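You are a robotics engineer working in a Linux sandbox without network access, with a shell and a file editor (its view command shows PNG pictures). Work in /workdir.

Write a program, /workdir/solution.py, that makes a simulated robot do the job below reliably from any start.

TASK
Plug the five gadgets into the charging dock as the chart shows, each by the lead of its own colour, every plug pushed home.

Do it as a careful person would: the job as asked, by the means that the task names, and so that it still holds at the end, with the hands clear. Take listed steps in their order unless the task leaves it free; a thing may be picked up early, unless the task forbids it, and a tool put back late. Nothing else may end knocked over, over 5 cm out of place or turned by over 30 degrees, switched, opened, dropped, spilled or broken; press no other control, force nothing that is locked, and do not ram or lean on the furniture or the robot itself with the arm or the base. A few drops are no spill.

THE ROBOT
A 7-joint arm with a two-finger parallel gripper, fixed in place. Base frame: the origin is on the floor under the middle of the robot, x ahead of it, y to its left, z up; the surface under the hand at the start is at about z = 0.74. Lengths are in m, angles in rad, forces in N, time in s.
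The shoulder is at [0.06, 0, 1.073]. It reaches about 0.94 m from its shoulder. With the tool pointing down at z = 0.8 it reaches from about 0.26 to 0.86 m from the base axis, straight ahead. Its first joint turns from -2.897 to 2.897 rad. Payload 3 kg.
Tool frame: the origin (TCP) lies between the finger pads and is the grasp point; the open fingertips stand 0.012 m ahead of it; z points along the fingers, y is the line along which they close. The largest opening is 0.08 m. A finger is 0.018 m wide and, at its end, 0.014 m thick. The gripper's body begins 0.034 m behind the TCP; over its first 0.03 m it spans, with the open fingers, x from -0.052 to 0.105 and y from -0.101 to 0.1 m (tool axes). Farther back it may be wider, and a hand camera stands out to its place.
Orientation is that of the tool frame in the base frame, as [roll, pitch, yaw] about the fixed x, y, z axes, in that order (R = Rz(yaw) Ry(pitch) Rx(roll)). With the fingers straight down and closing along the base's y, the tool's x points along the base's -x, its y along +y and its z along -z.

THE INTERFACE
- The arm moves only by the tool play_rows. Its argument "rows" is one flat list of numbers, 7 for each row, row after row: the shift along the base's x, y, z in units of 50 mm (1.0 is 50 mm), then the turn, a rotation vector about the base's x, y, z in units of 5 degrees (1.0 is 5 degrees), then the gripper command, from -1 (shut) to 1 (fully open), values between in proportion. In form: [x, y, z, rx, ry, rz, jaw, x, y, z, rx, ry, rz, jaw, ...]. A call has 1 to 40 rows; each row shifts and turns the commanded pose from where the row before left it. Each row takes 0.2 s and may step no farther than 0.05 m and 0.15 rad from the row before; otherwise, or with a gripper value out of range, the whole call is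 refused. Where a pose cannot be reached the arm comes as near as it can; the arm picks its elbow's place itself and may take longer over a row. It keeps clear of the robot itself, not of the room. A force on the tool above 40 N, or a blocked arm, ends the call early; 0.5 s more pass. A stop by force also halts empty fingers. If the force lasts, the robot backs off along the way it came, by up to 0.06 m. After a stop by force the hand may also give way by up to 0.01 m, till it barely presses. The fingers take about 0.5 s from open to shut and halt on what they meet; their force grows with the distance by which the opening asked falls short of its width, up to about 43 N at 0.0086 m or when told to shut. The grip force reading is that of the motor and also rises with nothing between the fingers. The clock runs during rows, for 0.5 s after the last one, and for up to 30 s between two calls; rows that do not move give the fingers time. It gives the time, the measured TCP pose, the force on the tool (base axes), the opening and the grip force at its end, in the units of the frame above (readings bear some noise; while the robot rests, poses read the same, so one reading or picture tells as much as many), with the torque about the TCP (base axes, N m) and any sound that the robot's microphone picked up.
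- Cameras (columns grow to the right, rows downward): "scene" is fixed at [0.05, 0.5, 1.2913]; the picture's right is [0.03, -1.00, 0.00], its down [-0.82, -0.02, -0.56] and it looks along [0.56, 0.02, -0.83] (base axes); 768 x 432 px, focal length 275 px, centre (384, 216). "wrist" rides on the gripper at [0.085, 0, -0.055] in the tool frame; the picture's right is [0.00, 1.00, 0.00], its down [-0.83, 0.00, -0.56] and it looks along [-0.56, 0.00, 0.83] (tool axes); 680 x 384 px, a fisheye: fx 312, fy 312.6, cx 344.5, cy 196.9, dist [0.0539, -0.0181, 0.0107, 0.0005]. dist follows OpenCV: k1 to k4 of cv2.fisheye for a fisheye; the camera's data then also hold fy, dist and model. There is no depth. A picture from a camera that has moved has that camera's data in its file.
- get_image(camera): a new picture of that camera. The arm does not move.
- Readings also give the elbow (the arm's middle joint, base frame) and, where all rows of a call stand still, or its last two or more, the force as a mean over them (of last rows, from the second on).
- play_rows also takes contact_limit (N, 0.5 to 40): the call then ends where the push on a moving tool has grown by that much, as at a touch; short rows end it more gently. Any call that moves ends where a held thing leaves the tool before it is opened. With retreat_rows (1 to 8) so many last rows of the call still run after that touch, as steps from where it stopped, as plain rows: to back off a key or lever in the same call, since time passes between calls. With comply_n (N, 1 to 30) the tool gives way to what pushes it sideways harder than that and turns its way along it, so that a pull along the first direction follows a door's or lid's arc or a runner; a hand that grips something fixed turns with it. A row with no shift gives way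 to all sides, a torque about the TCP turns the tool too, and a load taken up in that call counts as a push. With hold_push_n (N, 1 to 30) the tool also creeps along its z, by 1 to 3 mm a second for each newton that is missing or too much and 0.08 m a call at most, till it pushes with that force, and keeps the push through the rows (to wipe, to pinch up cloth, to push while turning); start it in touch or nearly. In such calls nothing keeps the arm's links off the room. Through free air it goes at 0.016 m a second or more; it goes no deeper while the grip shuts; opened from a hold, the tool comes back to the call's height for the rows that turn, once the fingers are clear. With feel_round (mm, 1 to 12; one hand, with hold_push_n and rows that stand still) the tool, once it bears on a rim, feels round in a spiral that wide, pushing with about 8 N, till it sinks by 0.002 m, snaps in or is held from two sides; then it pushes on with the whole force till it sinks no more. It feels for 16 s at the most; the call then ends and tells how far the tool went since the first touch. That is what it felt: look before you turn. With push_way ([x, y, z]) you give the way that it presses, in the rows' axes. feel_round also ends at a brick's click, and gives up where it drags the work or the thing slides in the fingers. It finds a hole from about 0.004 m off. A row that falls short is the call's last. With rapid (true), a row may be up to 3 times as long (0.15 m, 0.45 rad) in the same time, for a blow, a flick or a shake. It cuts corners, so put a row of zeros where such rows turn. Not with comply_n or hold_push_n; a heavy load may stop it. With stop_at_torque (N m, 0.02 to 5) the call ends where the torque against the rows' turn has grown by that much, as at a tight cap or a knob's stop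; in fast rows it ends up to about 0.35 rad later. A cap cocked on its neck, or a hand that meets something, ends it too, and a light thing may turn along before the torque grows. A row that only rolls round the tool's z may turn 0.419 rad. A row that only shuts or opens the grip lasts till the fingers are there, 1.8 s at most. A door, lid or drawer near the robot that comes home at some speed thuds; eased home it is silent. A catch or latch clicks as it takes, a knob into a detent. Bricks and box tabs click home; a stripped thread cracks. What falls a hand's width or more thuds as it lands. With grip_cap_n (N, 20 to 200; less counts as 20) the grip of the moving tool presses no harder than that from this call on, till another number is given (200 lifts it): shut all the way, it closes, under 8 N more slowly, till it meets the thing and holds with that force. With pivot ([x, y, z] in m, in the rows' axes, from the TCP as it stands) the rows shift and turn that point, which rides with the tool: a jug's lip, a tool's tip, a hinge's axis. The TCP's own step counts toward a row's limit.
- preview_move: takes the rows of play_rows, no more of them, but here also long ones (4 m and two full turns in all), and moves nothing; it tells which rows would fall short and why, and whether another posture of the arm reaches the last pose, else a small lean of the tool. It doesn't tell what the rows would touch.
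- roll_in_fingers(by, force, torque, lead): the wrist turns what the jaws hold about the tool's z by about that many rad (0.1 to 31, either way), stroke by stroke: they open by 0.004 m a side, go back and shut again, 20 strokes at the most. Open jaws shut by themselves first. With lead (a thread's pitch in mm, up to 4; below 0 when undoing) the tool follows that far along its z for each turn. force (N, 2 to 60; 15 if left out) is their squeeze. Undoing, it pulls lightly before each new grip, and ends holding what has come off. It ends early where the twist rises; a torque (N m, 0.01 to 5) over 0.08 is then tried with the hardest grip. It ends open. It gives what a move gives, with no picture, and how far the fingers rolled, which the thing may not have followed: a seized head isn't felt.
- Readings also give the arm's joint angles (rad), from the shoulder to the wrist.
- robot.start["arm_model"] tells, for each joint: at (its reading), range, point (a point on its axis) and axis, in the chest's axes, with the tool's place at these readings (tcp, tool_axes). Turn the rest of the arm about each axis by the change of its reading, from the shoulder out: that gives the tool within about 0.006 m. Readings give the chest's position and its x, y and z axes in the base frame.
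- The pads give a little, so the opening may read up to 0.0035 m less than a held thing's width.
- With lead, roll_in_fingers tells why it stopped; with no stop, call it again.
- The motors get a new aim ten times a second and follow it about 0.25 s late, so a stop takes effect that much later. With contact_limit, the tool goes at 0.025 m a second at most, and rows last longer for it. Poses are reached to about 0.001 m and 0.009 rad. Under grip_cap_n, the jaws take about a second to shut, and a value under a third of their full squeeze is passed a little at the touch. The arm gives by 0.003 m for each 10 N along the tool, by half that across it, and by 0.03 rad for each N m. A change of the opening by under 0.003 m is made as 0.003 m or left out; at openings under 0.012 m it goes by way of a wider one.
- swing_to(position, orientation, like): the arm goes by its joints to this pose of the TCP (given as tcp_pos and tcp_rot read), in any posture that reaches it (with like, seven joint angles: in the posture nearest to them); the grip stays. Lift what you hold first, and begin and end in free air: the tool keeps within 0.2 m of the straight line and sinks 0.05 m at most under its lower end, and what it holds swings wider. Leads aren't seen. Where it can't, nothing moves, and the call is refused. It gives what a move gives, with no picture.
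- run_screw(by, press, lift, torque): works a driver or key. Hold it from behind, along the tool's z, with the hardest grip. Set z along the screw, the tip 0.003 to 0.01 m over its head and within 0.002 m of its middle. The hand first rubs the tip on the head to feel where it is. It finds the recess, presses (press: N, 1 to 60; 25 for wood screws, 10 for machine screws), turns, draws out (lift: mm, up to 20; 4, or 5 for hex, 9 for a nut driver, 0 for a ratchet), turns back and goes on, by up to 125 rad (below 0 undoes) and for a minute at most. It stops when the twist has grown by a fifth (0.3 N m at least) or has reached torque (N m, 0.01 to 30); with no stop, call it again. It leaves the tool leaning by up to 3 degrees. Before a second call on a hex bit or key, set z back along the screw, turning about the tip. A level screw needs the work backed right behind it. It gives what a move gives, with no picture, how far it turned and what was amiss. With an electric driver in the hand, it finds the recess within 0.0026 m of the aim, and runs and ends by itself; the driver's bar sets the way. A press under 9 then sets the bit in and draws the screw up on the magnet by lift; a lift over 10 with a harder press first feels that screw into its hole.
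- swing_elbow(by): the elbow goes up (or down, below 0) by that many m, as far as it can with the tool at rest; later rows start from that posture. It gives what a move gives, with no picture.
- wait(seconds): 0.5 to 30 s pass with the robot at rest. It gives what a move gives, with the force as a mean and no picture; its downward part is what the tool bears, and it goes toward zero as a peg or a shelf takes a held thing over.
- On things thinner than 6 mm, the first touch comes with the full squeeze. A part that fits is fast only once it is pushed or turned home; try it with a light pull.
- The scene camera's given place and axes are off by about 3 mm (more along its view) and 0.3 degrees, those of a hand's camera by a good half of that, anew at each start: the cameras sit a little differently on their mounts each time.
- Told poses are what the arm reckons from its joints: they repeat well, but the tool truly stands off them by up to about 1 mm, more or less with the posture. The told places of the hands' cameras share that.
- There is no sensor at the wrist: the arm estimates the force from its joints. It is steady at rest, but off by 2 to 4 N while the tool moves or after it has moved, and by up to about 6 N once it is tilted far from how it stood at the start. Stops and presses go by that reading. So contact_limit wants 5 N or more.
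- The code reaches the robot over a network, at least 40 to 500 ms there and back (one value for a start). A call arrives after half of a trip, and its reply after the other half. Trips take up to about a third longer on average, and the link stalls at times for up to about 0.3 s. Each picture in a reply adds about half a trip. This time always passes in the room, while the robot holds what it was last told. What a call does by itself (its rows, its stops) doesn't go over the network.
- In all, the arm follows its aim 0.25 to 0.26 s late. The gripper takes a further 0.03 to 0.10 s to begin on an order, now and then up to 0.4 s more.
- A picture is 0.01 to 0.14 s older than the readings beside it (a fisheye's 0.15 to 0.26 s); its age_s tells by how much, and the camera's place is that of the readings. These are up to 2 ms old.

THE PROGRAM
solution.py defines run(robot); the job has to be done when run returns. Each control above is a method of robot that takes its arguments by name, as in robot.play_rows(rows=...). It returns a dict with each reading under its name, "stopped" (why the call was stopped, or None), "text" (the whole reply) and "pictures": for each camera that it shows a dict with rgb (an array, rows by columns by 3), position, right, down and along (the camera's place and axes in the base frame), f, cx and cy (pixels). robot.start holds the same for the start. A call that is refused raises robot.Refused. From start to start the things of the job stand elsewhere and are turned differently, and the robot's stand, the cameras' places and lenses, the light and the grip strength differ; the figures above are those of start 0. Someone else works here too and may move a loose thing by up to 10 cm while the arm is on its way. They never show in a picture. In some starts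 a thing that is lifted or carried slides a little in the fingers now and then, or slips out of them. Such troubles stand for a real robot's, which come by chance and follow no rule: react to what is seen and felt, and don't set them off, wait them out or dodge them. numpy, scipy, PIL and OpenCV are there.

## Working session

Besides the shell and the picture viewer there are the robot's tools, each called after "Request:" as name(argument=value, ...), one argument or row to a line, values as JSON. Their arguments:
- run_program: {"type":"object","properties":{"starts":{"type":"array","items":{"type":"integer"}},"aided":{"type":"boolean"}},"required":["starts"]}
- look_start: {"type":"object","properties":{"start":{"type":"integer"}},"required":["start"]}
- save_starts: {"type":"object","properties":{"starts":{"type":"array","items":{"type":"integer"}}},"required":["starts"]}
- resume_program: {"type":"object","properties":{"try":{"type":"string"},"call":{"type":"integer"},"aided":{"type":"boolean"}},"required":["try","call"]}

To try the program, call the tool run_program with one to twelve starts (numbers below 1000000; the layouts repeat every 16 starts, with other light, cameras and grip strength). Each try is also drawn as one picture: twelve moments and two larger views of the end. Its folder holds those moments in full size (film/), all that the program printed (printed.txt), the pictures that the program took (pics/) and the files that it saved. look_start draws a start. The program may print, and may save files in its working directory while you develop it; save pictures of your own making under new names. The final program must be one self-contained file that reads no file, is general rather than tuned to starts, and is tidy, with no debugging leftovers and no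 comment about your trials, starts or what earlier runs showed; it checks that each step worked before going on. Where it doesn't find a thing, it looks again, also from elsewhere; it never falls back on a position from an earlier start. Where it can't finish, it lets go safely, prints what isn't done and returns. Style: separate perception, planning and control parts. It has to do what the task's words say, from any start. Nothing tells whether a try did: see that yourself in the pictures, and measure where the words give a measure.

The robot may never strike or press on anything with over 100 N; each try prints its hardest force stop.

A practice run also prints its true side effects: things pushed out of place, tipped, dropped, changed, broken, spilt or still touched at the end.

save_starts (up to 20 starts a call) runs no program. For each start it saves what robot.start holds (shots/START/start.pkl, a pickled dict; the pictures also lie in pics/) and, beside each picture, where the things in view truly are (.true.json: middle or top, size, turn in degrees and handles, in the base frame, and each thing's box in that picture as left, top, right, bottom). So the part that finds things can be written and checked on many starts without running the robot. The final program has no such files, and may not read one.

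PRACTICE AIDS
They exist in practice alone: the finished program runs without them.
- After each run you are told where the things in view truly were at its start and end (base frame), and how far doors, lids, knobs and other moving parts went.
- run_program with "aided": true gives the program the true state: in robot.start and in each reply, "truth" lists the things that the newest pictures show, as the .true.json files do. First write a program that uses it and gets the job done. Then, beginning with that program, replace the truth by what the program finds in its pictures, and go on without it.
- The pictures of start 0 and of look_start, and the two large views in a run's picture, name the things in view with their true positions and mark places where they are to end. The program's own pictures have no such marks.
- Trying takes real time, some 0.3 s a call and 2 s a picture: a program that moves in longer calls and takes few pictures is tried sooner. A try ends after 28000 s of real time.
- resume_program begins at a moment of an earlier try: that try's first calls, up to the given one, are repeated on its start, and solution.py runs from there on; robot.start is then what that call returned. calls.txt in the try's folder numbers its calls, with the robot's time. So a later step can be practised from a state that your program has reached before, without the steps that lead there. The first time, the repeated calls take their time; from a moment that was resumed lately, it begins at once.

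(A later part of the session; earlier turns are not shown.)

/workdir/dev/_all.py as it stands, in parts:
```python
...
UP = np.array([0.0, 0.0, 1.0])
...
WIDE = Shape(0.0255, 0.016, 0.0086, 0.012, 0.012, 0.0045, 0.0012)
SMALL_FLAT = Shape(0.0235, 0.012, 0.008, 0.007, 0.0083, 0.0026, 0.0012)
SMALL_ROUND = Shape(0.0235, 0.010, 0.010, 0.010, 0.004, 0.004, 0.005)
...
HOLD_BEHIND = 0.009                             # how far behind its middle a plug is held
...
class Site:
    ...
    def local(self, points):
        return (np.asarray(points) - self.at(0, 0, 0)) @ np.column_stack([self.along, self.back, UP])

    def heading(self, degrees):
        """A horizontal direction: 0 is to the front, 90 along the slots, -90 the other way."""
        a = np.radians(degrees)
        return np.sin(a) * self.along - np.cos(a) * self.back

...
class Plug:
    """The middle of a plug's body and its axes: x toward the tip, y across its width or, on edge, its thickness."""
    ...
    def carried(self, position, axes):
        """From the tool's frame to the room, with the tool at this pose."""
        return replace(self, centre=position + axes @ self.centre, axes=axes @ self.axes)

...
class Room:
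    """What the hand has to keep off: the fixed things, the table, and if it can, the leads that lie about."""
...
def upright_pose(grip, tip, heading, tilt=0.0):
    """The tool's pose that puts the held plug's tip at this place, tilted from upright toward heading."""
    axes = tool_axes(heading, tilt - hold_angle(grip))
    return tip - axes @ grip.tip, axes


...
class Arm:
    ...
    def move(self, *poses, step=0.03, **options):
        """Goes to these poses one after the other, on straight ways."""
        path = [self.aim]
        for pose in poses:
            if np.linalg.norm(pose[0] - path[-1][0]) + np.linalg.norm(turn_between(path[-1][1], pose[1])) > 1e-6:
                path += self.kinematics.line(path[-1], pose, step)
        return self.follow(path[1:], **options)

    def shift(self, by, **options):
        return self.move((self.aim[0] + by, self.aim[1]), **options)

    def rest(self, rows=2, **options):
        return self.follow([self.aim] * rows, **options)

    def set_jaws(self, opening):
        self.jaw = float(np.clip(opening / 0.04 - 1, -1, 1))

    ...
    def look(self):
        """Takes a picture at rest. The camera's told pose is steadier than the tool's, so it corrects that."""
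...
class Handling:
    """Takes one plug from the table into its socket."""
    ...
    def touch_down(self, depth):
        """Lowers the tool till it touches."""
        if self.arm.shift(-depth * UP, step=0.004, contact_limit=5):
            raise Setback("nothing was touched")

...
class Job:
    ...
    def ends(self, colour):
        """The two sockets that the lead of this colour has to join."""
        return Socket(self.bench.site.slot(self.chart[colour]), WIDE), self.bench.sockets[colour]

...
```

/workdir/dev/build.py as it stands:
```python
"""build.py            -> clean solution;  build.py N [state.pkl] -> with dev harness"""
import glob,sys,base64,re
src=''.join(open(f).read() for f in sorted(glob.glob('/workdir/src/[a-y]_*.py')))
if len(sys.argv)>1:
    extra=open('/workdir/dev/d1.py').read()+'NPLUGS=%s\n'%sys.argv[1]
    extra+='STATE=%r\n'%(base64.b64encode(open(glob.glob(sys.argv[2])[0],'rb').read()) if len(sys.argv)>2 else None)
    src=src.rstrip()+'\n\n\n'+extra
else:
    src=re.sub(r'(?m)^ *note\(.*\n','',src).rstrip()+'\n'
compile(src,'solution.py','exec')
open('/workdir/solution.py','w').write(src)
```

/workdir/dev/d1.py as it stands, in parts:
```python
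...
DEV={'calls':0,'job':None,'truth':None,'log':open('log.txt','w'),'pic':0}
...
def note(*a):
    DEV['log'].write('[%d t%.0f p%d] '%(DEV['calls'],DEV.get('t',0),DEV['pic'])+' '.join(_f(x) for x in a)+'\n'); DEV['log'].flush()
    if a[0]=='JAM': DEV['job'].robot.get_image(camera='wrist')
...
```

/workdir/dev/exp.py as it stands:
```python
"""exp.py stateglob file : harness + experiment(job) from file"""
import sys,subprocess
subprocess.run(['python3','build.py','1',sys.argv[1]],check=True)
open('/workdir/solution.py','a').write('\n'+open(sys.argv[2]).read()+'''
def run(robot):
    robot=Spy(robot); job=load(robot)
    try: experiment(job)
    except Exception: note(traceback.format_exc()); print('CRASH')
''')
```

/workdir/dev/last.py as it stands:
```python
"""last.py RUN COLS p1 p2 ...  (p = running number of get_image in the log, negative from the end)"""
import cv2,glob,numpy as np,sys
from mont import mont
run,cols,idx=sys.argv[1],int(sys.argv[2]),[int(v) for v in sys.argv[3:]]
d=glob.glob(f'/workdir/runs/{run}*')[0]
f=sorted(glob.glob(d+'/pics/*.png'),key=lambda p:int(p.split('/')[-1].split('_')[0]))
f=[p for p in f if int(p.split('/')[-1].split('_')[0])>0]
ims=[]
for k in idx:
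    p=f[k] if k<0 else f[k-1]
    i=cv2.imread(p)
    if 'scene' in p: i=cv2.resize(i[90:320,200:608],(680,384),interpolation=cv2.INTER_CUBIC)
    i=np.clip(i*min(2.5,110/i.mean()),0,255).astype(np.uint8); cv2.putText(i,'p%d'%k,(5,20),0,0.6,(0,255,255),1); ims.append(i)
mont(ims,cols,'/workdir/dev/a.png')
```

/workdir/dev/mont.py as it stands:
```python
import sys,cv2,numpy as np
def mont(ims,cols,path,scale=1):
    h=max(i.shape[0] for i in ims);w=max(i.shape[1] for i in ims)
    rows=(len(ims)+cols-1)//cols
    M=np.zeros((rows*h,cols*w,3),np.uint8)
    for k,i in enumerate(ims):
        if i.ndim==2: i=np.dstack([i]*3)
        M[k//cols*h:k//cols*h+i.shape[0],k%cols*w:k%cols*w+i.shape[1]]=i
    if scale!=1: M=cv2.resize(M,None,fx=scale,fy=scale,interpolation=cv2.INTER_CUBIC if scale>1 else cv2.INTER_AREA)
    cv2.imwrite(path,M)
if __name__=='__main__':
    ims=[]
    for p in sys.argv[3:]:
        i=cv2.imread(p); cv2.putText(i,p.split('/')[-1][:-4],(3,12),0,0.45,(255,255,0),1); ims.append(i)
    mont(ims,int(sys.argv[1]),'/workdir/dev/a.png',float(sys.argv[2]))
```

View /workdir/dev/a.png

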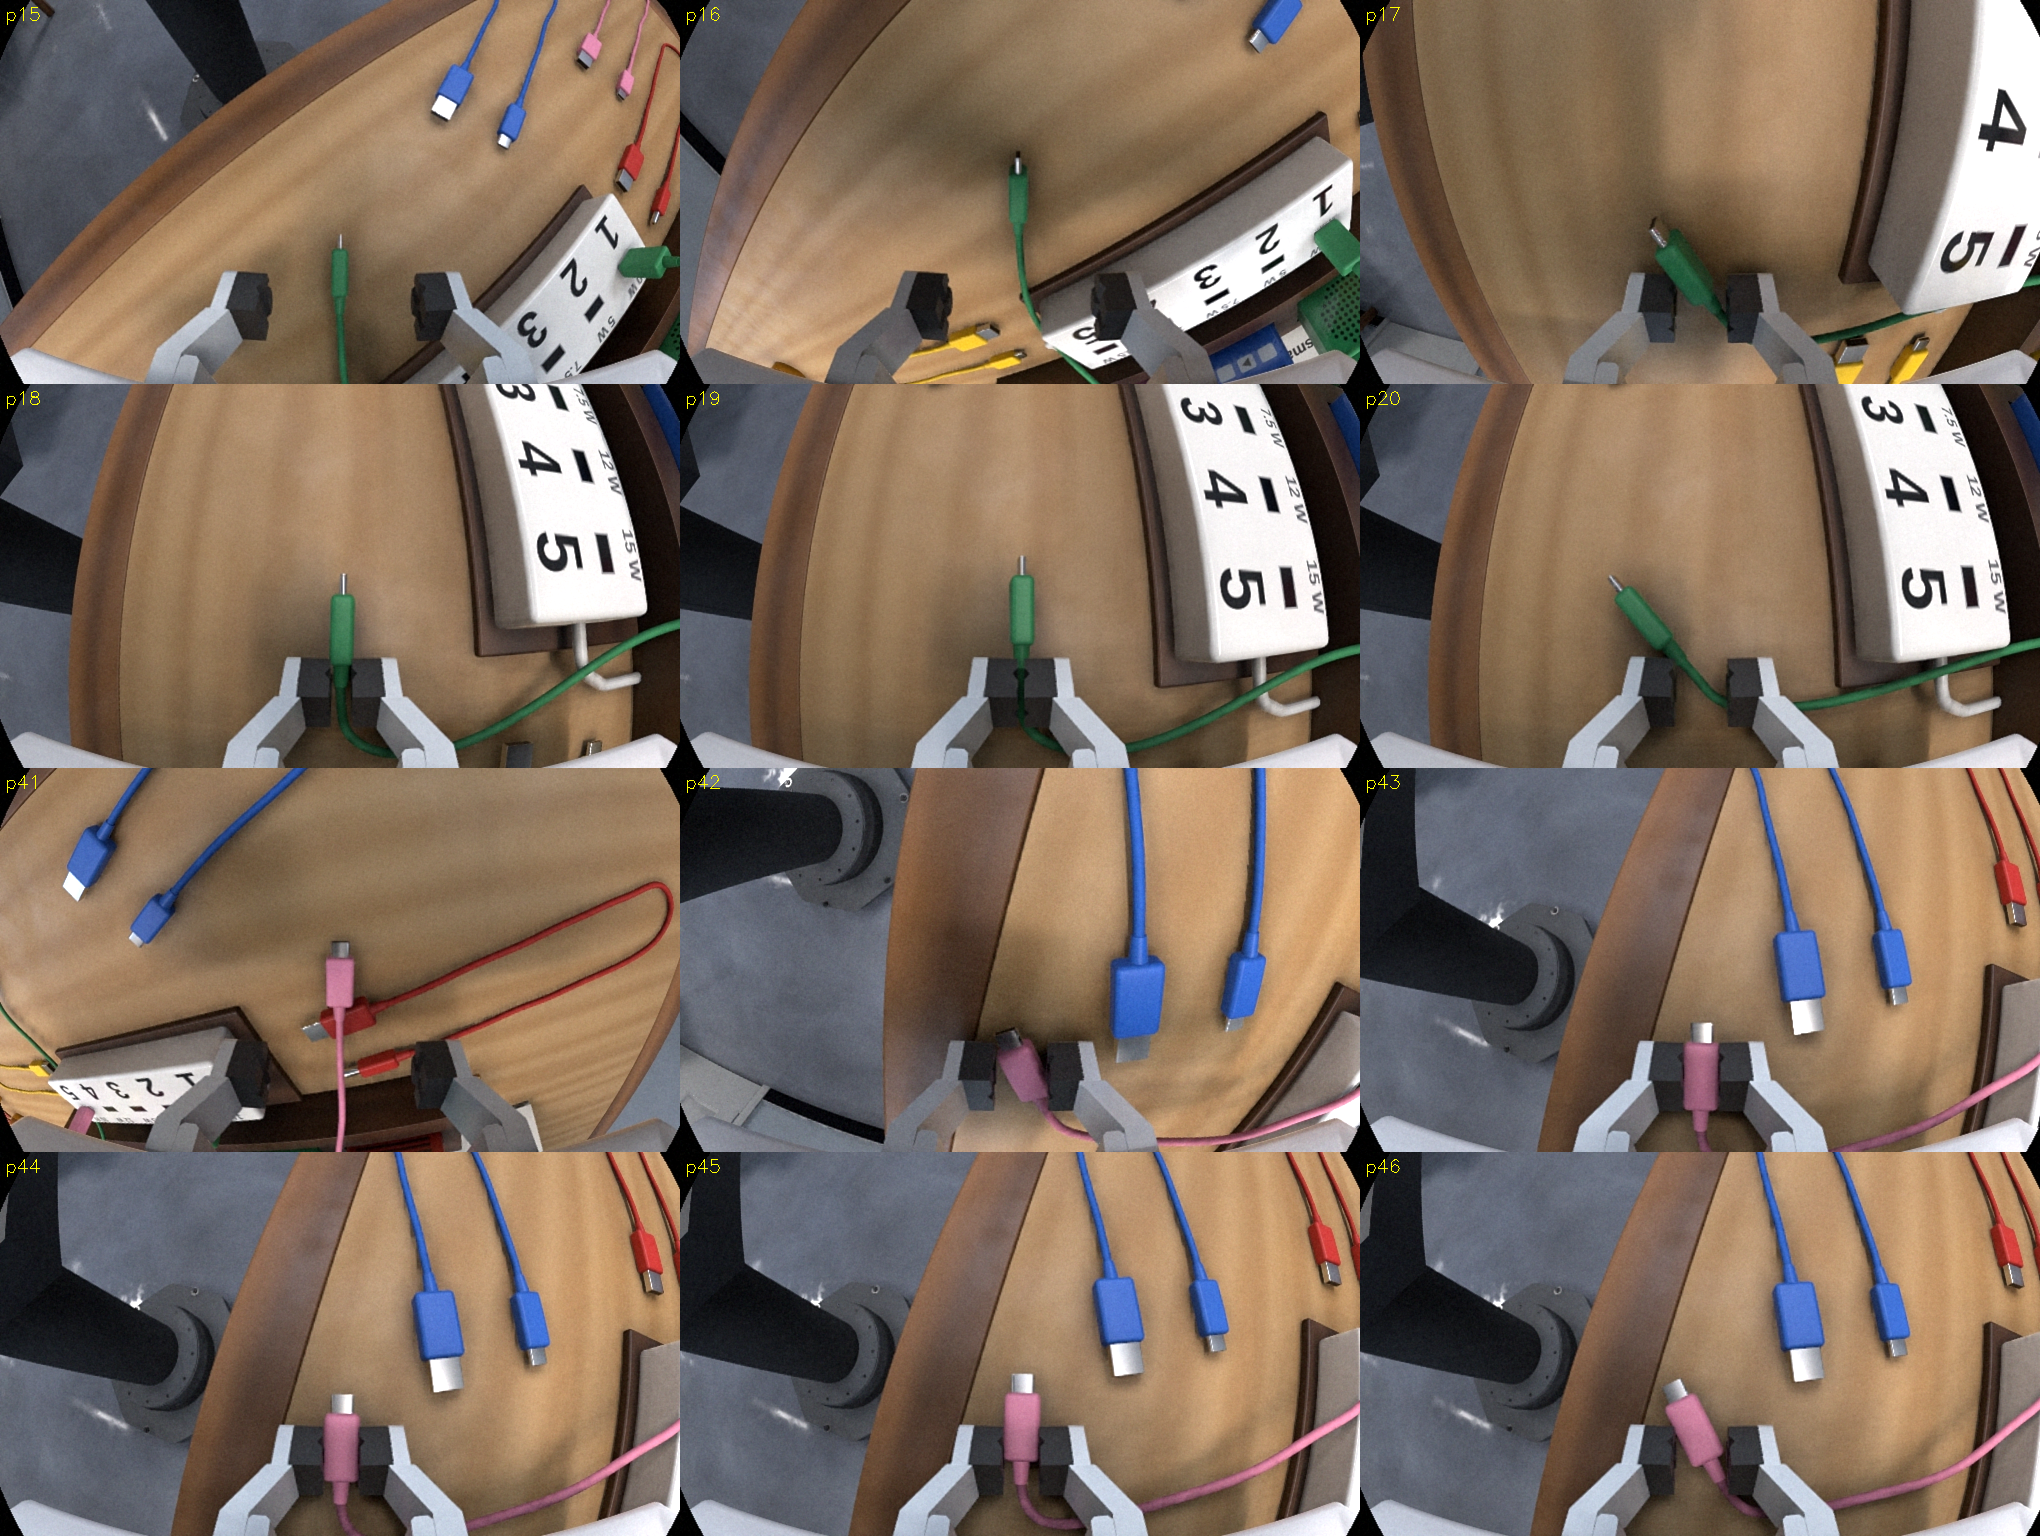

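```bash
cd /workdir/dev; cat > st1.py <<'E'
import re,sys,glob
for f in sorted(glob.glob('/workdir/runs/%s*/log.txt'%sys.argv[1])):
    print('==',f.split('/')[-2]); out='';tr=None
    for l in open(f):
        if m:=re.search(r'\[(\d+) t\d+ p(\d+)\] next (\w+) (\w+)',l): 
            if 'piv' in out: print(out)
            out='%s p%s %s %s:'%m.groups()
        if m:=re.search(r'tilt (\d+) yaw \S+ lean (\S+)',l): tr=int(m[1])-(float(m[2]) if 'mm' not in m[2] else 0)
        if m:=re.search(r'shut (\w+) .* ([\d.]+)mm ([\d.]+)$',l): sh=' sh %s/%s'%(m[2],m[3][:2])
        if m:=re.search(r'\] grip (\w+) a=(\S+) .*m0.00$',l): out+=sh+' a%s(%.0f)'%(m[2],tr)
        if m:=re.search(r'pivoted (\w+) a=(\S+) .*hold\[(.*?)\].* ([\d.]+)mm',l): out+=' | piv %s %.0f(%.0f) z%s o%s'%(m[1],float(m[2]),tr,m[3].split()[2],m[4])
        if 'tap' in l: out+='.'
        if 'JAM' in l: out+='J'
        if '] home' in l: out+=' HOME'
        if m:=re.search('SETBACK (.*)',l): out+=' '+m[1]
    if 'piv' in out: print(out)
E
python3 st1.py 040
```

```text
== 040_start17
26 p7 green W: sh 15.1/38 a44.2(44) | piv W 23(26) z7.2 o15.1. HOME
96 p22 pink W: sh 14.9/38 a44.0(44) | piv W 22(27) z10.8 o14.7................ the plug did not find the hole
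179 p31 blue W: sh 14.9/38 a44.0(44) | piv W 24(27) z8. o15.1.JJ HOME
238 p40 blue s: sh 11.5/39 a44.0(44) | piv s 19(26) z7.5 o11.3. HOME
364 p66 yellow W: sh 14.9/39 a44.2(44) | piv W 23(26) z8.2 o15.1. HOME
430 p77 yellow s: sh 11.5/39 a37.3(41) | piv s 18(24) z4.9 o11.5 | piv s 25(31) z4.5 o11.3..... HOME
644 p120 green s: sh 13.2/39 a38.3(39) | piv s 23(30) z8.3 o13.2 | piv s 14(26) z8.1 o13.2 | piv sE 45(56) z3. o7.3 | piv sE 42(54) z2.5 o7.3 | piv sE 41(55) z2.3 o7.3 the plug would not turn in the fingers
941 p184 pink s: sh 11.1/39 a31.5(37) | piv s 24(29) z9.3 o11.1................ the plug did not find the hole
== 040_start18
27 p7 blue W: sh 14.8/45 a44.2(44) | piv W 28(30) z7. o14.8. HOME
149 p31 pink W: sh 14.8/45 a44.0(44) | piv W 23(26) z6.4 o14.8.J HOME
248 p49 pink s: sh 11.3/45 a44.2(44) | piv s 23(26) z6.5 o11.3................ the plug did not find the hole
341 p58 red W: sh 14.8/45 a44.1(44) | piv W 25(28) z6.9 o14.8.J HOME
513 p88 yellow W: sh 14.8/45 a43.7(43) | piv W 22(22) z7.3 o14.8.J HOME
702 p128 green W: sh 14.8/45 a44.4(44) | piv W 24(27) z5.7 o14.8. HOME
760 p136 green s: sh 11.3/44 a44.0(47) | piv s 31(36) z7.1 o11.3. HOME
842 p151 yellow s: sh 11.3/45 a44.1(44) | piv s 18(22) z7.3 o11.3................ the plug did not find the hole
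998 p186 blue sE: sh 7.0/45 a39.0(45) | piv sE 29(34) z7.2 o7.0............... HOME
== 040_start19
26 p7 green W: sh 15.0/39 a44.0(44) | piv W 26(30) z7.9 o15.1.JJ HOME
141 p31 blue W: sh 15.1/39 a43.9(44) | piv W 25(27) z7.6 o15.1. HOME
281 p64 pink W: sh 15.0/39 a44.1(44) | piv W 26(27) z8.1 o15.1. HOME
405 p89 pink s: sh 11.4/39 a44.1(44) | piv s 23(23) z8.3 o11.5 | piv s 15(16) z7.1 o11.5 | piv s 29(31) z6.6 o11.5 | piv s 25(25) z5.9 o11.5 | piv s 18(21) z5.5 o11.5 the plug would not turn in the fingers
512 p102 yellow W: sh 15.1/39 a25.2(27) | piv W -10(20) z11.3 o15.1 nothing was touched
630 p128 pink s: sh 13.2/39 a36.1(43) | piv s 27(36) z6. o13.0 | piv s 27(37) z1.7 o11.4......... HOME
722 p136 blue s: sh 12.7/39 a44.2(61) | piv s 46(66) z5.6 o12.6 | piv s 43(72) z4.2 o12.2 | piv s -7(125) z-2.1 o12.4 | piv s -2(91) z2. o11.2 nothing was touched
861 p161 green sE: sh 13.3/38 a38.6(22) | piv s 0(-4) z6.2 o13.3 | piv sE 34(19) z-1.3 o7.9 | piv sE 25(13) z-3.6 o7.9 | piv sE 17(12) z-5.1 o7.9 | piv sE 11(9) z-6.9 o7.9 the plug would not turn in the fingers
== 040_start23
26 p7 green W: sh 15.2/30 a44.1(44) | piv W 24(26) z6.9 o15.2. HOME
149 p32 pink W: sh 15.2/29 a44.1(44) | piv W 25(26) z7.7 o15.2. HOME
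242 p49 pink s: sh 11.4/30 a43.7(44) | piv s 25(29) z8.6 o11.7 | piv s 18(22) z7.5 o11.7 | piv s 34(38) z6.5 o11.7 | piv s 28(35) z5.8 o11.7 | piv s 26(30) z4.7 o11.7 the plug would not turn in the fingers
341 p61 blue W: sh 15.2/29 a44.2(44) | piv W 23(23) z8.4 o15.2. HOME
450 p83 red W: sh 15.2/29 a43.7(44) | piv W 24(27) z8.4 o15.2.JJ HOME
661 p128 blue sE: sh 7.3/30 a38.3(44) | piv sE 27(32) z4.8 o7.3................ the plug did not find the hole
803 p148 yellow W: sh 15.2/29 a44.0(44) | piv W 24(26) z7.7 o15.2.JJ HOME
895 p169 green sE: sh 7.3/30 a43.8(44) | piv sE 30(29) z7.7 o7.3 | piv sE 24(24) z7.1 o7.3.............. HOME
```

```bash
cd /workdir; dev/lg 040_start17 | sed -n '/p22\] next/,/p27\] SETBACK/p;/p184\] next/,/p189\] SETBACK/p' | cut -c1-170 | awk '/tap/{n++; if(n%16>6||n%16==0) next} {print}';  dev/lg 040_start18 | sed -n '/p49\] next/,/p54\] SETBACK/p;/p151\] next/,/p156\] SETBACK/p;/p186\] next/,/p191\] home/p' | cut -c1-170 | grep -v -e over -e shut -e along | awk '/tap/{n++; if(n%16>6&&n%16<14||n%16==0) next} {print}'; cd dev; python3 last.py 040_start17 2 27 28 189 190; mv a.png b.png; python3 last.py 040_start18 3 54 55 156 157 191 142; python3 -c "
import cv2,numpy as np
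a=cv2.imread('a.png');b=cv2.imread('b.png');cv2.imwrite('a.png',np.vstack([a,np.pad(b,((0,0),(0,a.shape[1]-b.shape[1]),(0,0)))]))"
```

```text
[96 t164 p22] next pink W [-186.5 -115.8    4.3] hd100 p0 m0.07
[102 t177 p24] over W [-186.7 -115.4    4.3] hd100 p0 m0.04 True 45.87 25.3mm
[105 t183 p24] shut W a=44.0 yaw=-0.2 hold[-6.8  0.  12.2] tip[16.6 -0.1 36.5] m0.00 14.9mm 38.50
[107 t184 p25]    truth hold~ [ 2.3 -0.1 20.7] site [-183.  -116.1    5. ] tilt 90 yaw 45.00 lean 46.01 foot [0.74, 0.749]
[107 t184 p25] along -0.2mm
[107 t184 p25] grip W a=44.0 yaw=-0.2 hold[-6.7 -0.2 12.4] tip[16.8 -0.3 36.7] m0.00
[109 t191 p25] touch -1.1mm
[122 t207 p26]    truth hold~ [-2.9 -0.2 22. ] site [-157.5 -114.7   24. ] tilt 51 yaw 150.00 lean 23.72 foot [0.746, 0.782]
[122 t207 p26] pivoted W a=22.0 yaw=-0.2 hold[-7.1 -0.  10.8] tip[ 5.6 -0.2 42.1] m0.00 14.7mm [-0.2 -0.5 -1.1  0.3]
[125 t220 p27]    truth hold~ [-4.3 -1.5 21.7] site [69.6  1.7 98. ] tilt 5 yaw 46.00 lean -21.60 foot [0.815, 0.862]
[125 t220 p27] hover 0.0mm 0.95 [ 1.2  0.4 -0.2  2.3  0.2  0.1  0.1]
[127 t224 p27] touch 0.9mm 1.10
[127 t224 p27] grip W a=21.3 yaw=-0.2 hold[-7.2 -0.  11. ] tip[ 5.1 -0.2 42.5] m0.00 hole [ 0.1 -0.   0.7]
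[132 t230 p27] tap [-0. -0.] [0.2 0.2] 0.4mm 11.90
[135 t234 p27] tap [-0.  -0.8] [ 0.2 -1.1] 0.6mm 12.10
[137 t237 p27] tap [-0.  1.] [-0.3  0.8] 0.1mm 7.00
[139 t240 p27] tap [-0.4 -0.4] [ 0.  -0.4] 0.1mm 7.70
[141 t242 p27] tap [0.2 1.4] [-0.2  1.5] 0.2mm 7.40
[143 t245 p27] tap [-0.6 -0.6] [-0.5 -1.1] 0.4mm 6.70
[165 t275 p27] SETBACK the plug did not find the hole
[941 t1680 p184] next pink s [-174.9 -130.7    4. ] hd-92 p-0 m0.09
[947 t1693 p186] over s [-175.6 -130.5    6.4] hd-93 p-12 m0.05 True 46.00 21.5mm
[950 t1698 p186] shut s a=31.5 yaw=-0.2 hold[-5.9  0.  10.3] tip[ 8.6 -0.1 33.9] m0.00 11.1mm 39.00
[952 t1699 p187]    truth hold~ [-2.2  0.3 17.5] site [-174.5 -131.6    6. ] tilt 83 yaw -47.00 lean 46.01 foot [0.739, 0.752]
[952 t1699 p187] along 0.3mm
[952 t1699 p187] grip s a=31.5 yaw=-0.2 hold[-6.  -0.1 10.1] tip[ 8.5 -0.2 33.7] m0.00
[954 t1706 p187] touch -0.6mm
[966 t1719 p188]    truth hold~ [-5.3  0.2 17.4] site [-142.7 -111.2   20. ] tilt 55 yaw -45.00 lean 25.96 foot [0.746, 0.774]
[966 t1719 p188] pivoted s a=23.5 yaw=-0.2 hold[-6.1 -0.3  9.3] tip[ 4.9 -0.4 34.8] m0.00 11.1mm [-0.1 -0.2 -0.6  0.6]
[969 t1735 p189]    truth hold~ [-5.3  0.1 17.9] site [ 78.2  80.9 165. ] tilt 6 yaw 45.00 lean -23.38 foot [0.885, 0.925]
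[969 t1735 p189] hover -0.1mm 0.97 [ 1.4  0.5 -0.5  2.   0.5  0.3 -0.2]
[971 t1739 p189] touch 0.5mm -0.10
[971 t1739 p189] grip s a=23.2 yaw=-0.2 hold[-6.2 -0.3  9.5] tip[ 4.7 -0.4 35. ] m0.00 hole [ 0.1 -0.2  0.3]
[975 t1744 p189] tap [-0. -0.] [ 0.  -0.4] 0.3mm 5.30
[977 t1746 p189] tap [-0.   0.8] [-0.1  1.1] 0.2mm 5.40
[979 t1749 p189] tap [-0.  -1.2] [-0.5 -1.3] -0.2mm 6.00
[982 t1753 p189] tap [-0.   0.2] [ 0. -0.] 1.0mm 10.70
[985 t1757 p189] tap [-0.   1.6] [-0.6  1.6] 0.5mm 11.00
[987 t1760 p189] tap [ 0.2 -1.8] [-0.  -1.9] -0.2mm 7.90
[1011 t1792 p189] SETBACK the plug did not find the hole
[248 t400 p49] next pink s [  -2.5 -177.8    4. ] hd28 p-0 m0.08
[259 t418 p52]    truth hold~ [-1.8 -0.  14.5] site [  -3.  -176.4    3.9] tilt 90 yaw 163.00 lean 45.78 foot [0.74, 0.749]
[259 t418 p52] grip s a=44.2 yaw=0.1 hold[-7.6  0.5  8.4] tip[11.7  0.6 28.3] m0.00
[261 t426 p52] touch -1.5mm
[274 t440 p53]    truth hold~ [-5.5  0.2 14. ] site [   9.7 -158.    21.9] tilt 50 yaw -90.00 lean 23.84 foot [0.746, 0.778]
[274 t440 p53] pivoted s a=23.0 yaw=0.1 hold[-8.3  0.3  6.5] tip[ 2.5  0.4 32. ] m0.00 11.3mm [-0.1 -0.5 -1.1  0.1]
[277 t454 p54]    truth hold~ [-4.7  0.2 13.3] site [ 77.7  78.2 165.9] tilt 3 yaw -135.00 lean -22.98 foot [0.887, 0.926]
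[279 t457 p54] touch -0.2mm 0.50
[279 t457 p54] grip s a=23.1 yaw=0.1 hold[-8.3  0.3  6.4] tip[ 2.5  0.4 31.9] m0.00 hole [-0.1  0.1 -0.2]
[284 t463 p54] tap [-0. -0.] [ 0.2 -0.5] 1.3mm 8.30
[287 t466 p54] tap [-0.   0.8] [0.3 0.6] 1.3mm 7.50
[289 t469 p54] tap [-0.  -1.4] [-0.1 -2.2] 0.4mm 4.60
[292 t473 p54] tap [-0.2  1.2] [-0.4  1.4] 1.9mm 8.50
[295 t476 p54] tap [-0.2 -0.6] [-0.2 -0.5] 0.4mm 10.80
[298 t480 p54] tap [0.2 1.6] [0.5 1. ] 1.3mm 9.60
[321 t509 p54] tap [-0.4 -1.6] [-0.7 -1.6] 2.0mm 9.10
[324 t513 p54] tap [0.2 1.4] [0.6 1.5] 0.4mm 10.80
[327 t517 p54] SETBACK the plug did not find the hole
[842 t1418 p151] next yellow s [ 138.  -176.1    4.1] hd107 p0 m0.19
[853 t1439 p154]    truth hold~ [ 0.4  0.3 15.8] site [ 138.4 -176.4    3.9] tilt 90 yaw 110.00 lean 45.89 foot [0.74, 0.748]
[853 t1439 p154] grip s a=44.1 yaw=0.1 hold[-5.7  0.4  9.6] tip[13.6  0.4 29.6] m0.00
[855 t1446 p154] touch -1.4mm
[867 t1459 p155]    truth hold~ [-3.8  0.5 14.4] site [ 122.8 -155.2   22.9] tilt 46 yaw 150.00 lean 24.12 foot [0.746, 0.779]
[867 t1459 p155] pivoted s a=18.1 yaw=0.1 hold[-6.5  0.4  7.3] tip[ 2.1  0.4 33.6] m0.00 11.3mm [-0.1 -0.6 -1.3  0.3]
[870 t1473 p156]    truth hold~ [-4.8  0.1 15.2] site [155.5  79.5 179.9] tilt 4 yaw 46.00 lean -18.51 foot [0.901, 0.94]
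[872 t1476 p156] touch -0.8mm 0.60
[872 t1476 p156] grip s a=18.6 yaw=0.1 hold[-6.4  0.4  7. ] tip[ 2.5  0.4 33.3] m0.00 hole [ 0.1  0.3 -0.5]
[877 t1482 p156] tap [-0. -0.] [ 0.1 -0.5] 1.2mm 9.10
[880 t1486 p156] tap [-0.   0.8] [-0.3  0.4] 0.9mm 9.00
[883 t1490 p156] tap [-0.   1.4] [-0.1  0.7] 1.0mm 9.10
[885 t1492 p156] tap [-0.  -1.4] [ 0.1 -1.3] -0.1mm 5.80
[888 t1496 p156] tap [-0.   1.8] [-0.4  1.8] 1.1mm 9.60
[891 t1500 p156] tap [0.6 1.2] [0.5 1.3] 1.0mm 8.90
[909 t1523 p156] tap [-0.  -3.2] [-0.2 -3.1] 0.1mm 7.30
[911 t1526 p156] tap [0.8 2. ] [0.6 2.4] 0.2mm 7.00
[914 t1530 p156] SETBACK the plug did not find the hole
[998 t1672 p186] next blue sE [-151.4 -154.     6. ] hd12 p-0 m0.08
[1009 t1689 p189]    truth hold~ [ 2.3  0.8 15.8] site [-152.2 -154.4    6.9] tilt 90 yaw 147.00 lean 45.38 foot [0.74, 0.753]
[1009 t1689 p189] grip sE a=39.0 yaw=0.2 hold[-3.4  0.3  8.6] tip[14.1  0.4 30.1] m0.00
[1011 t1695 p189] touch -0.0mm
[1025 t1710 p190]    truth hold~ [-0.9 -0.1 15.1] site [-123.2 -132.5   21.9] tilt 58 yaw 150.00 lean 23.78 foot [0.746, 0.777]
[1025 t1710 p190] pivoted sE a=29.0 yaw=0.2 hold[-4.   0.1  7.2] tip[ 9.4  0.2 31.4] m0.00 7.0mm [-0.  -0.2 -0.6  0.4]
[1028 t1724 p191]    truth hold~ [-0.6 -1.2 15.4] site [  1.3  76.8 165.9] tilt 6 yaw 45.00 lean -28.88 foot [0.887, 0.926]
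[1030 t1728 p191] touch 1.1mm 0.30
[1030 t1728 p191] grip sE a=29.8 yaw=0.2 hold[-4.1  0.1  7.5] tip[ 9.7  0.2 31.6] m0.00 hole [-0.3  0.2  0.9]
[1035 t1733 p191] tap [-0. -0.] [-0.3 -0.7] 1.5mm 6.00
[1038 t1737 p191] tap [-0.   0.6] [-0.3  0.9] 0.9mm 9.40
[1041 t1741 p191] tap [ 0.2 -0. ] [-0.2 -0. ] 1.8mm 6.30
[1044 t1745 p191] tap [ 0.2 -1.4] [ 0.4 -1.2] 1.8mm 8.40
[1047 t1748 p191] tap [0.2 1.4] [0.4 1.1] 0.7mm 9.20
[1050 t1752 p191] tap [-0.   2.2] [-0.   2.5] 0.8mm 9.20
[1071 t1779 p191] tap [ 0.4 -2.8] [-0.  -3.2] 0.4mm 6.70
[1074 t1782 p191] tap [ 1.  -1.8] [ 0.9 -2. ] 2.9mm 8.60
[1076 t1785 p191] home 6.7mm 15.30 True
```

View /workdir/dev/a.png

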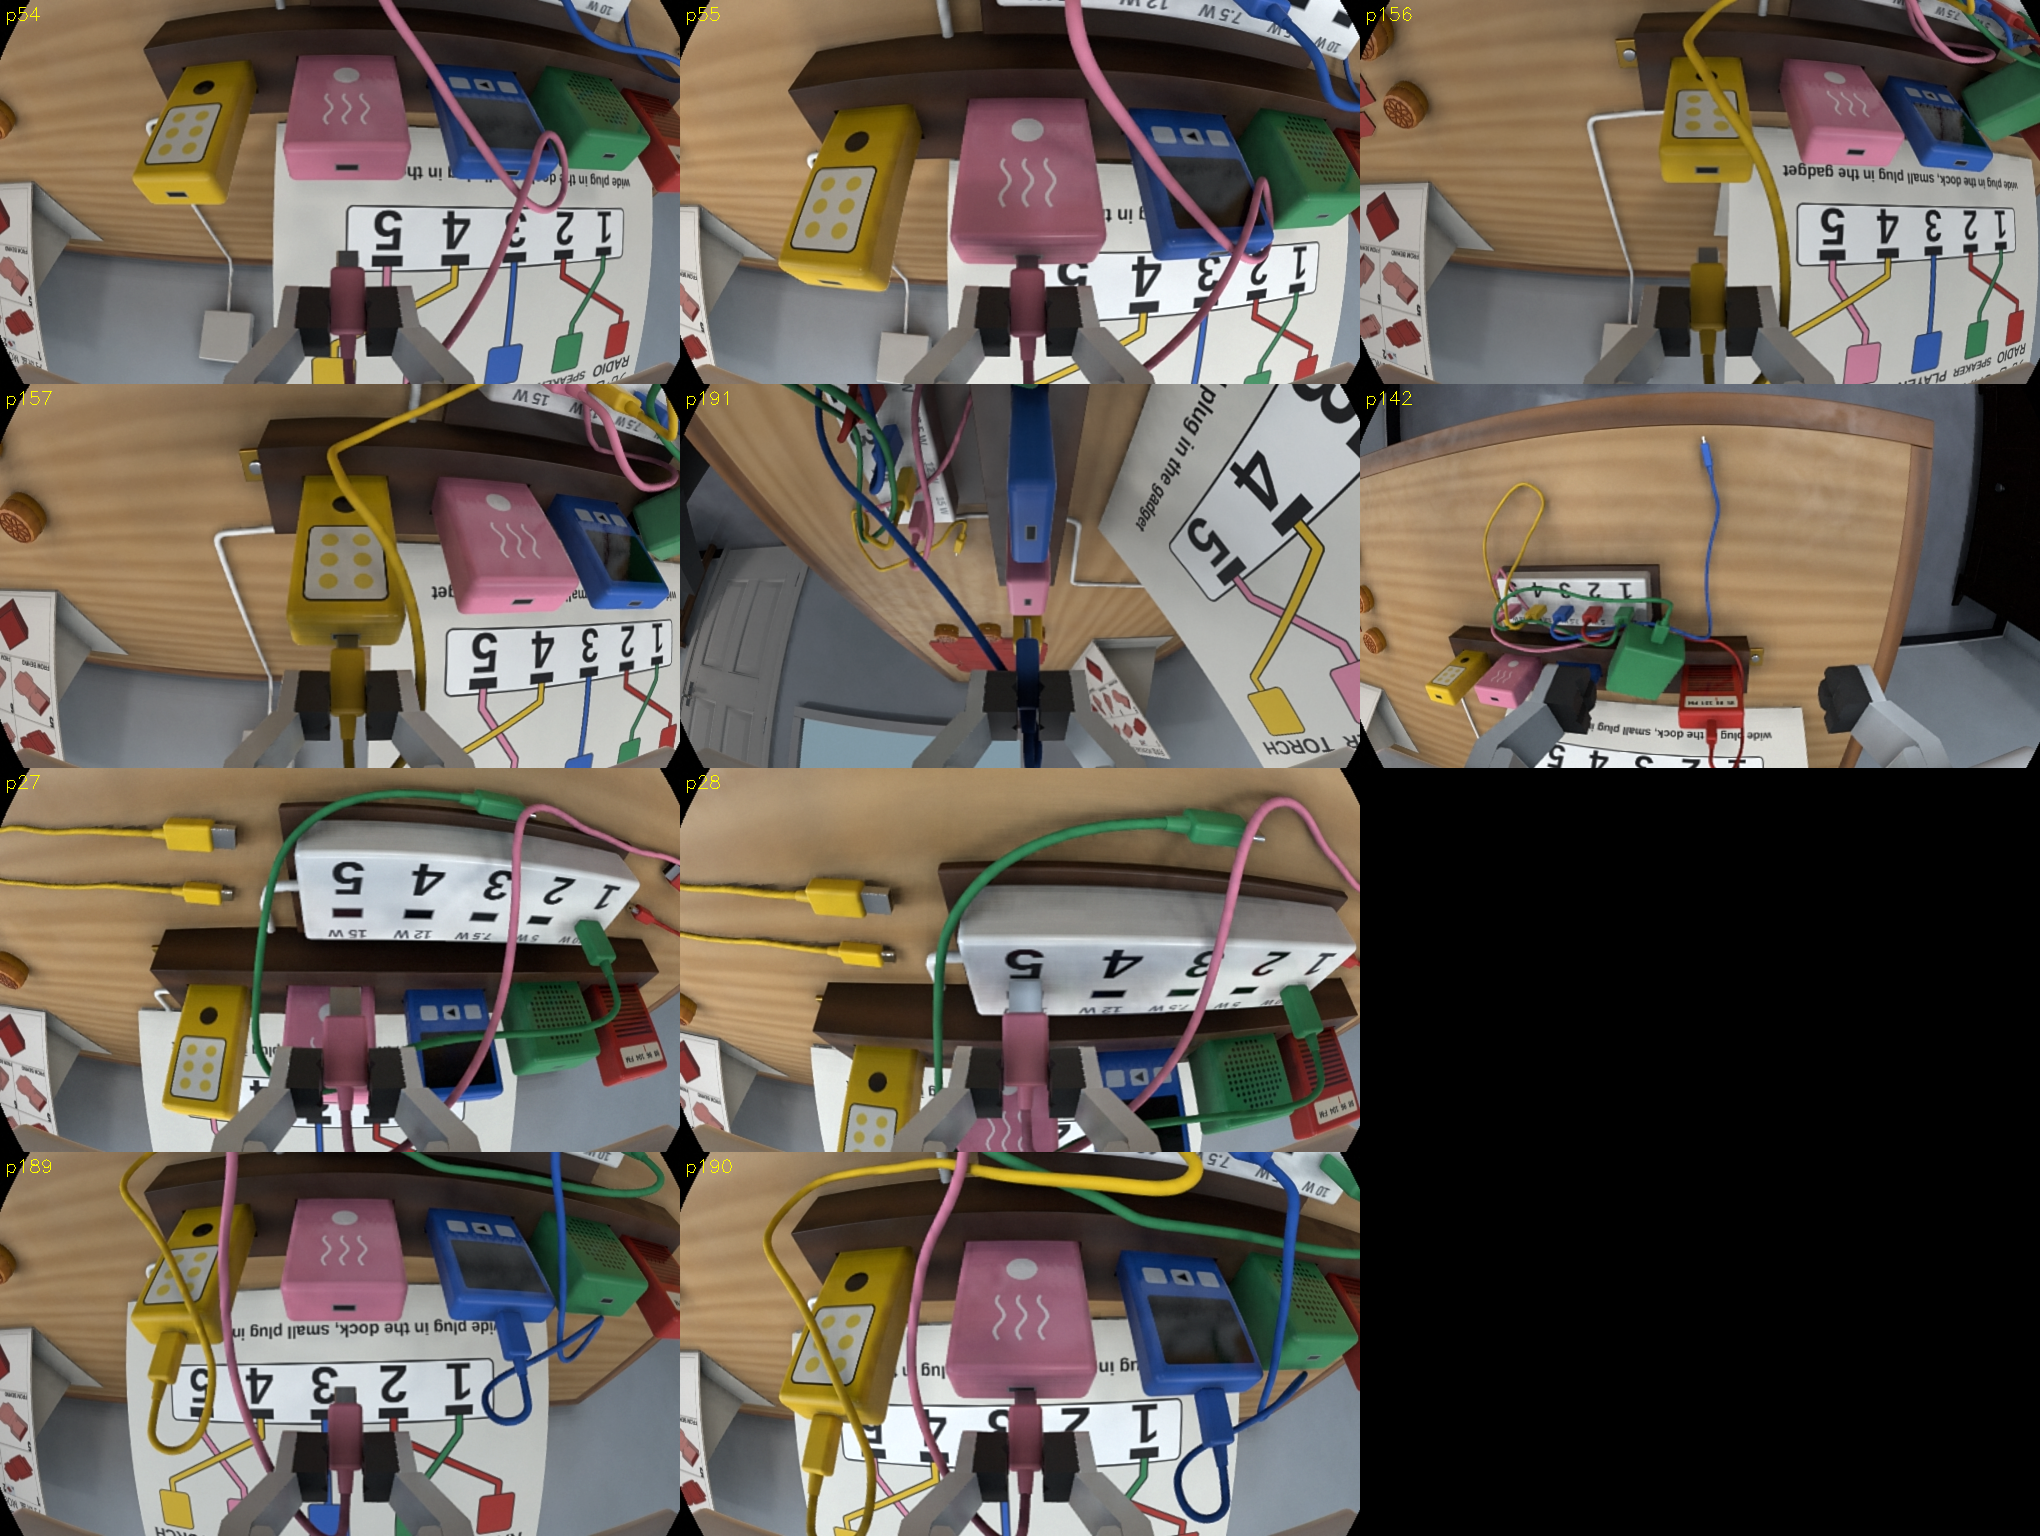

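```bash
cd /workdir; grep -l feel_round runs/*/calls.txt dev/*.py; for f in $(grep -l feel_round runs/*/calls.txt); do d=$(dirname $f); echo "== $d"; grep feel_round $f | cut -c1-200 | head -4; grep -i -e felt -e "feel" -e sank -e "first touch" $d/printed.txt | cut -c1-330 | head -6; done; sed -n '795,812p' runs/040_start18/calls.txt | cut -c1-200; ls runs/040_start18 runs/040_start18/film
```

```text
dev/e3.py
795 1313.0 s play_rows
796 1314.0 s play_rows
797 1315.2 s play_rows
798 1316.5 s play_rows
799 1317.7 s play_rows
800 1318.5 s play_rows
801 1319.8 s play_rows
802 1321.6 s play_rows
803 1322.9 s play_rows
804 1325.7 s play_rows
805 1327.2 s play_rows
806 1327.4 s get_image
807 1330.3 s play_rows
808 1331.2 s play_rows
809 1331.3 s get_image
810 1345.3 s play_rows
811 1346.7 s play_rows
812 1348.6 s play_rows
runs/040_start18:
cal.pkl
calls.txt
film
film.png
log.txt
pics
printed.txt
solution.py
state1079.pkl
state1098.pkl
state111.pkl
state142.pkl
state197.pkl
state21.pkl
state241.pkl
state334.pkl
state390.pkl
state406.pkl
state463.pkl
state475.pkl
state506.pkl
state565.pkl
state608.pkl
state642.pkl
state653.pkl
state695.pkl
state753.pkl
state78.pkl
state802.pkl
state818.pkl
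state834.pkl
state921.pkl
state941.pkl
state952.pkl
state962.pkl
state972.pkl
state982.pkl
state992.pkl

runs/040_start18/film:
00_0s.png
01_92s.png
02_160s.png
03_303s.png
04_552s.png
05_740s.png
06_980s.png
07_1086s.png
08_1400s.png
09_1626s.png
10_1663s.png
11_1822s.png
```

```bash
cd /workdir; cat dev/e3.py; grep -l feel_round runs/*/solution.py | head; for f in $(grep -l feel_round runs/*/solution.py | head -4); do d=$(dirname $f); echo "== $d"; cut -c1-420 $d/printed.txt | tail -25; done; sed -n '/p136\] next/,/p143\] next/p' runs/040_start18/log.txt | cut -c1-170 | tail -18; cd dev; python3 last.py 040_start18 2 135 141 142 143
```

```text
def run(robot):
    a=Arm(robot); a.jaw=-1
    n=unit([1,1,0]); d=unit([1,-1,0])
    def pic(*cams):
        for c in cams: robot.get_image(camera=c)
    def step(v,k=1,**kw):
        p=a.p.copy(); R=a.R.copy()
        o=a.play([list(np.asarray(v)/k/0.05)+[0,0,0,a.jaw]]*k,**kw)
        print('step',np.asarray(v)*1000,'moved',(a.p-p)*1000,np.degrees(Rot.from_matrix(a.R@R.T).as_rotvec()),'p',a.p,'F',o['wrist_force'],o['ft_torque'],o['stopped'],o['time'])
        return o
    for i in range(4): step([0.0003,0,0])
    for i in range(4): step([-0.0003,0,0])
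    for i in range(3): step([0,0.0005,0])
    for i in range(3): step([0,-0.0005,0])
    step([0,0,0]);step([0,0,0])
    S=np.array([0.4719,0.5002,0.775])
    T=S-0.0118*n
    step([T[0]-a.p[0],T[1]-a.p[1],0],2); pic('wrist')
    step([0,0,-0.011],3); pic('wrist')
    o=step([0,0,-0.016],8,contact_limit=6); print(o['text']); pic('wrist')
    o=step([0,0,0],5,hold_push_n=20,feel_round=3,push_way=[0,0,-1]); print(o['text']); pic('wrist')
    o=step([0,0,0],8,hold_push_n=28,push_way=[0,0,-1]); print(o['text']); pic('wrist')
runs/004_start0/solution.py
== runs/004_start0
wrist_force: [1.4, 1.3, 10.5]
mean force: [-1.96, -1.04, 10.52]
ft_torque: [0.09, -0.01, -0.06]
gripper_width: 0.0149
grasp_force: 42.9
joint angles: [1.431, 0.834, -0.686, 2.162, -0.564, -0.529, 0.937]
elbow: [0.15, 0.267, 1.2381]
joints allow a turn about the tool's z of: [2.793, -4.712]
the tool went since the first touch: [0.0014, -0.0034, -0.0011]
chest position: [0.0, -0.0001, 1.0732]
chest axes: [[1.0, 0.0, 0.0], [0.0, 1.0, 0.0001], [0.0, -0.0001, 1.0]]
step [0 0 0] moved [-0.3 -0.1  0. ] [ 0.2631 -0.1429  0.533 ] p [0.4648 0.4877 0.8073] F [0.0, -0.9, 26.7] [0.06, -0.05, -0.08] None 66.5
time: 66.5
tcp_pos: [0.4648, 0.4877, 0.8073]
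tcp_rot: [3.14, 0.712, -2.359]
wrist_force: [0.0, -0.9, 26.7]
mean force: [-0.12, -1.64, 26.01]
ft_torque: [0.06, -0.05, -0.08]
gripper_width: 0.0149
grasp_force: 42.7
joint angles: [1.428, 0.838, -0.684, 2.162, -0.56, -0.539, 0.929]
elbow: [0.1511, 0.2671, 1.237]
joints allow a turn about the tool's z of: [2.793, -4.712]
chest position: [-0.0003, -0.0004, 1.0732]
chest axes: [[1.0, 0.0, 0.0003], [0.0, 1.0, 0.0004], [-0.0003, -0.0004, 1.0]]
[771 t1269 p139] grip s a=44.0 yaw=0.0 hold[-6.2  0.3  8.9] tip[13.1  0.3 28.9] m0.00
[773 t1276 p139] touch -1.0mm
[777 t1280 p139] stroked [ 5.3 -0.1 12.6]
[778 t1282 p139] stroked [ 2.4 -2.5 10.1]
[780 t1283 p139] stroked [ 2.2 -2.8 12.6]
[786 t1291 p140]    truth hold~ [-2.   0.1 14.9] site [  64.9 -135.4   19.9] tilt 60 yaw -150.00 lean 23.89 foot [0.747, 0.773]
[786 t1291 p140] pivoted s a=31.2 yaw=0.0 hold[-6.9  0.2  7.1] tip[ 7.5  0.2 30.8] m0.00 11.3mm [-0.  -0.2 -0.9  1.3]
[789 t1305 p141]    truth hold~ [-1.5  1.1 15.1] site [-78.6  77.5 151.9] tilt 7 yaw -135.00 lean -31.28 foot [0.872, 0.912]
[789 t1305 p141] hover -1.3mm 0.86 [ 1.3  0.7 -0.2  1.7 -0.3  0.2  0.6]
[791 t1308 p141] touch -0.0mm -0.50
[791 t1308 p141] grip s a=31.4 yaw=0.0 hold[-5.7  0.2  7.8] tip[ 8.8  0.2 31.5] m0.00 hole [0.1 0.4 0.2]
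[796 t1314 p141] tap [-0. -0.] [-0.   0.6] 2.5mm 7.00
[796 t1314 p141] push 2.5mm 7.00 False [0. 0. 0.] [-0.5 -1.8  6.3]
[797 t1315 p141] push 4.8mm 9.20 False [-0.3  0.2 -2.4] [ 0.  -3.2  8.5]
[798 t1316 p141] push 6.3mm 12.70 True [ 0.4  1.1 -3.9] [ 1.4 -4.1 12. ]
[799 t1318 p141] push 6.4mm 17.30 True [ 0.1  0.8 -4. ] [ 1.1 -4.9 16.6]
[799 t1318 p141] home 6.4mm 17.30 True
[809 t1331 p143] next yellow s [99.9 31.2  4.4] hd-174 p2 m0.20
```

View /workdir/dev/a.png

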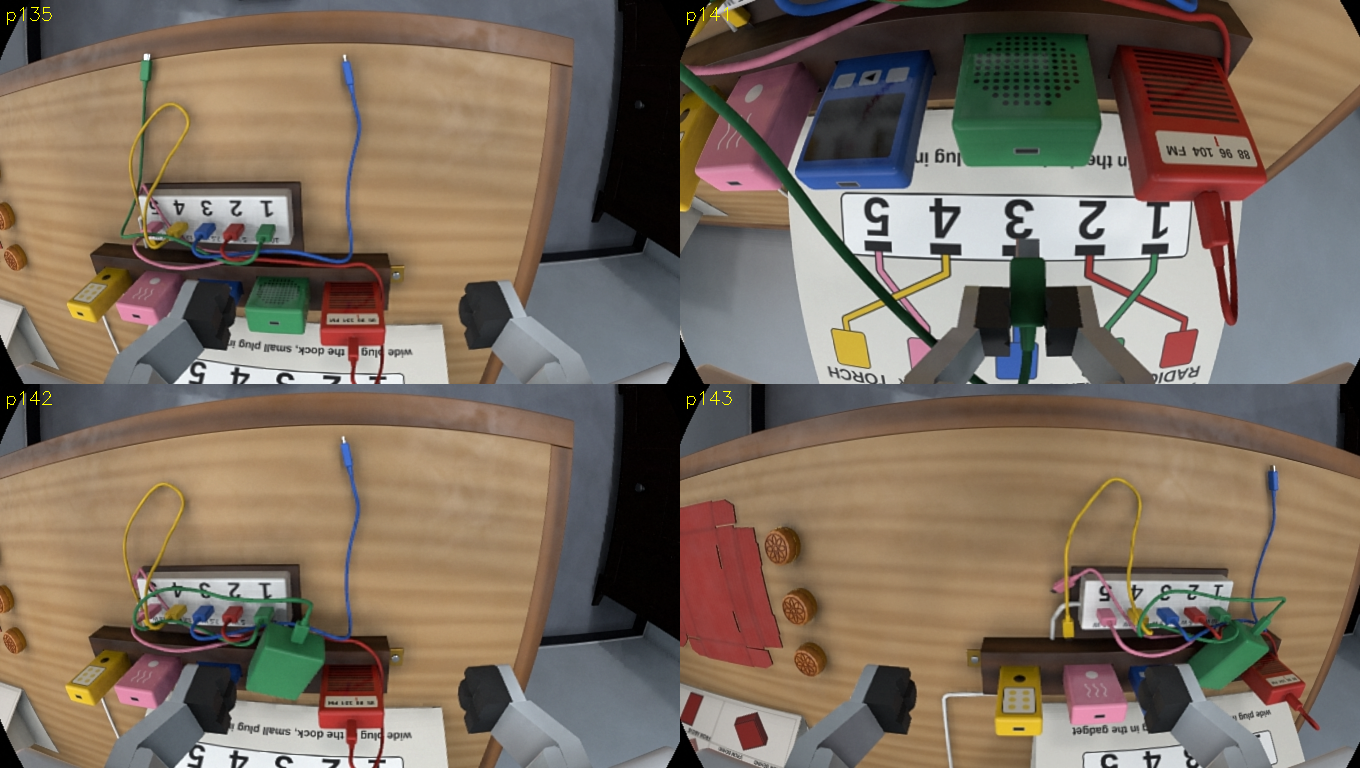

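```bash
cd /workdir/dev; cat > /tmp/x.py <<'E'
def mkgrip(kind,a,hold):
    shape={'W':WIDE,'s':SMALL_FLAT,'r':SMALL_ROUND}[kind[0]]
    ax=np.array([np.sin(np.radians(a)),0,np.cos(np.radians(a))]); y=np.array([0,-1.,0])
    return Plug(shape,np.array(hold)/1000+HOLD_BEHIND*ax,np.column_stack([ax,y,np.cross(ax,y)]),kind.endswith('E'))
def holding(job,colour,kind,a,hold):
    job.arm.set_jaws(0); g=mkgrip(kind,a,hold); socket=job.ends(colour)[0 if kind[0]=='W' else 1]
    h=Handling.__new__(Handling); h.__dict__.update(arm=job.arm,kinematics=job.arm.kinematics,bench=job.bench,views=[],room=Room(job.bench),table=job.bench.site.table,colour=colour,socket=socket,anchor=None,grip=g,doubt=np.array([0.0007,0.0005,0.04]))
    DEV['h']=h; return h
E
cp /tmp/x.py xh.py; cat xh.py - > /tmp/e.py <<'E'
def experiment(job):
    h=holding(job,'pink','s',23.1,[-8.3,0.3,6.4]); arm=h.arm; site=h.bench.site; hole=h.socket.place; heading=site.heading(0)
    def at(a,b,z): return upright_pose(h.grip,hole+a*site.along+b*site.back+z*UP,heading)
    def rep(t): note(t,site.local(h.grip.carried(*arm.pose).tip)-site.local(hole),arm.force,arm.opening)
    arm.shift(0.005*UP); arm.move(at(0,0.0045,0.005),step=0.005); h.touch_down(0.01); arm.look(); rep('behind')
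    arm.move(at(0,0.0045,0.003),at(0,0,0.003),step=0.005); arm.move(at(0,0,0.001)); arm.look(); rep('over')
    h.touch_down(0.006); arm.look(); rep('on')
    arm.rest(5,hold_push_n=15,feel_round=2,push_way=[0,0,-1]); rep('felt'); note(arm.text[:900]); arm.aim=arm.pose; arm.look()
E
python3 exp.py '/workdir/runs/040_start18/state241.pkl' /tmp/e.py
```

```text
(no output)
```

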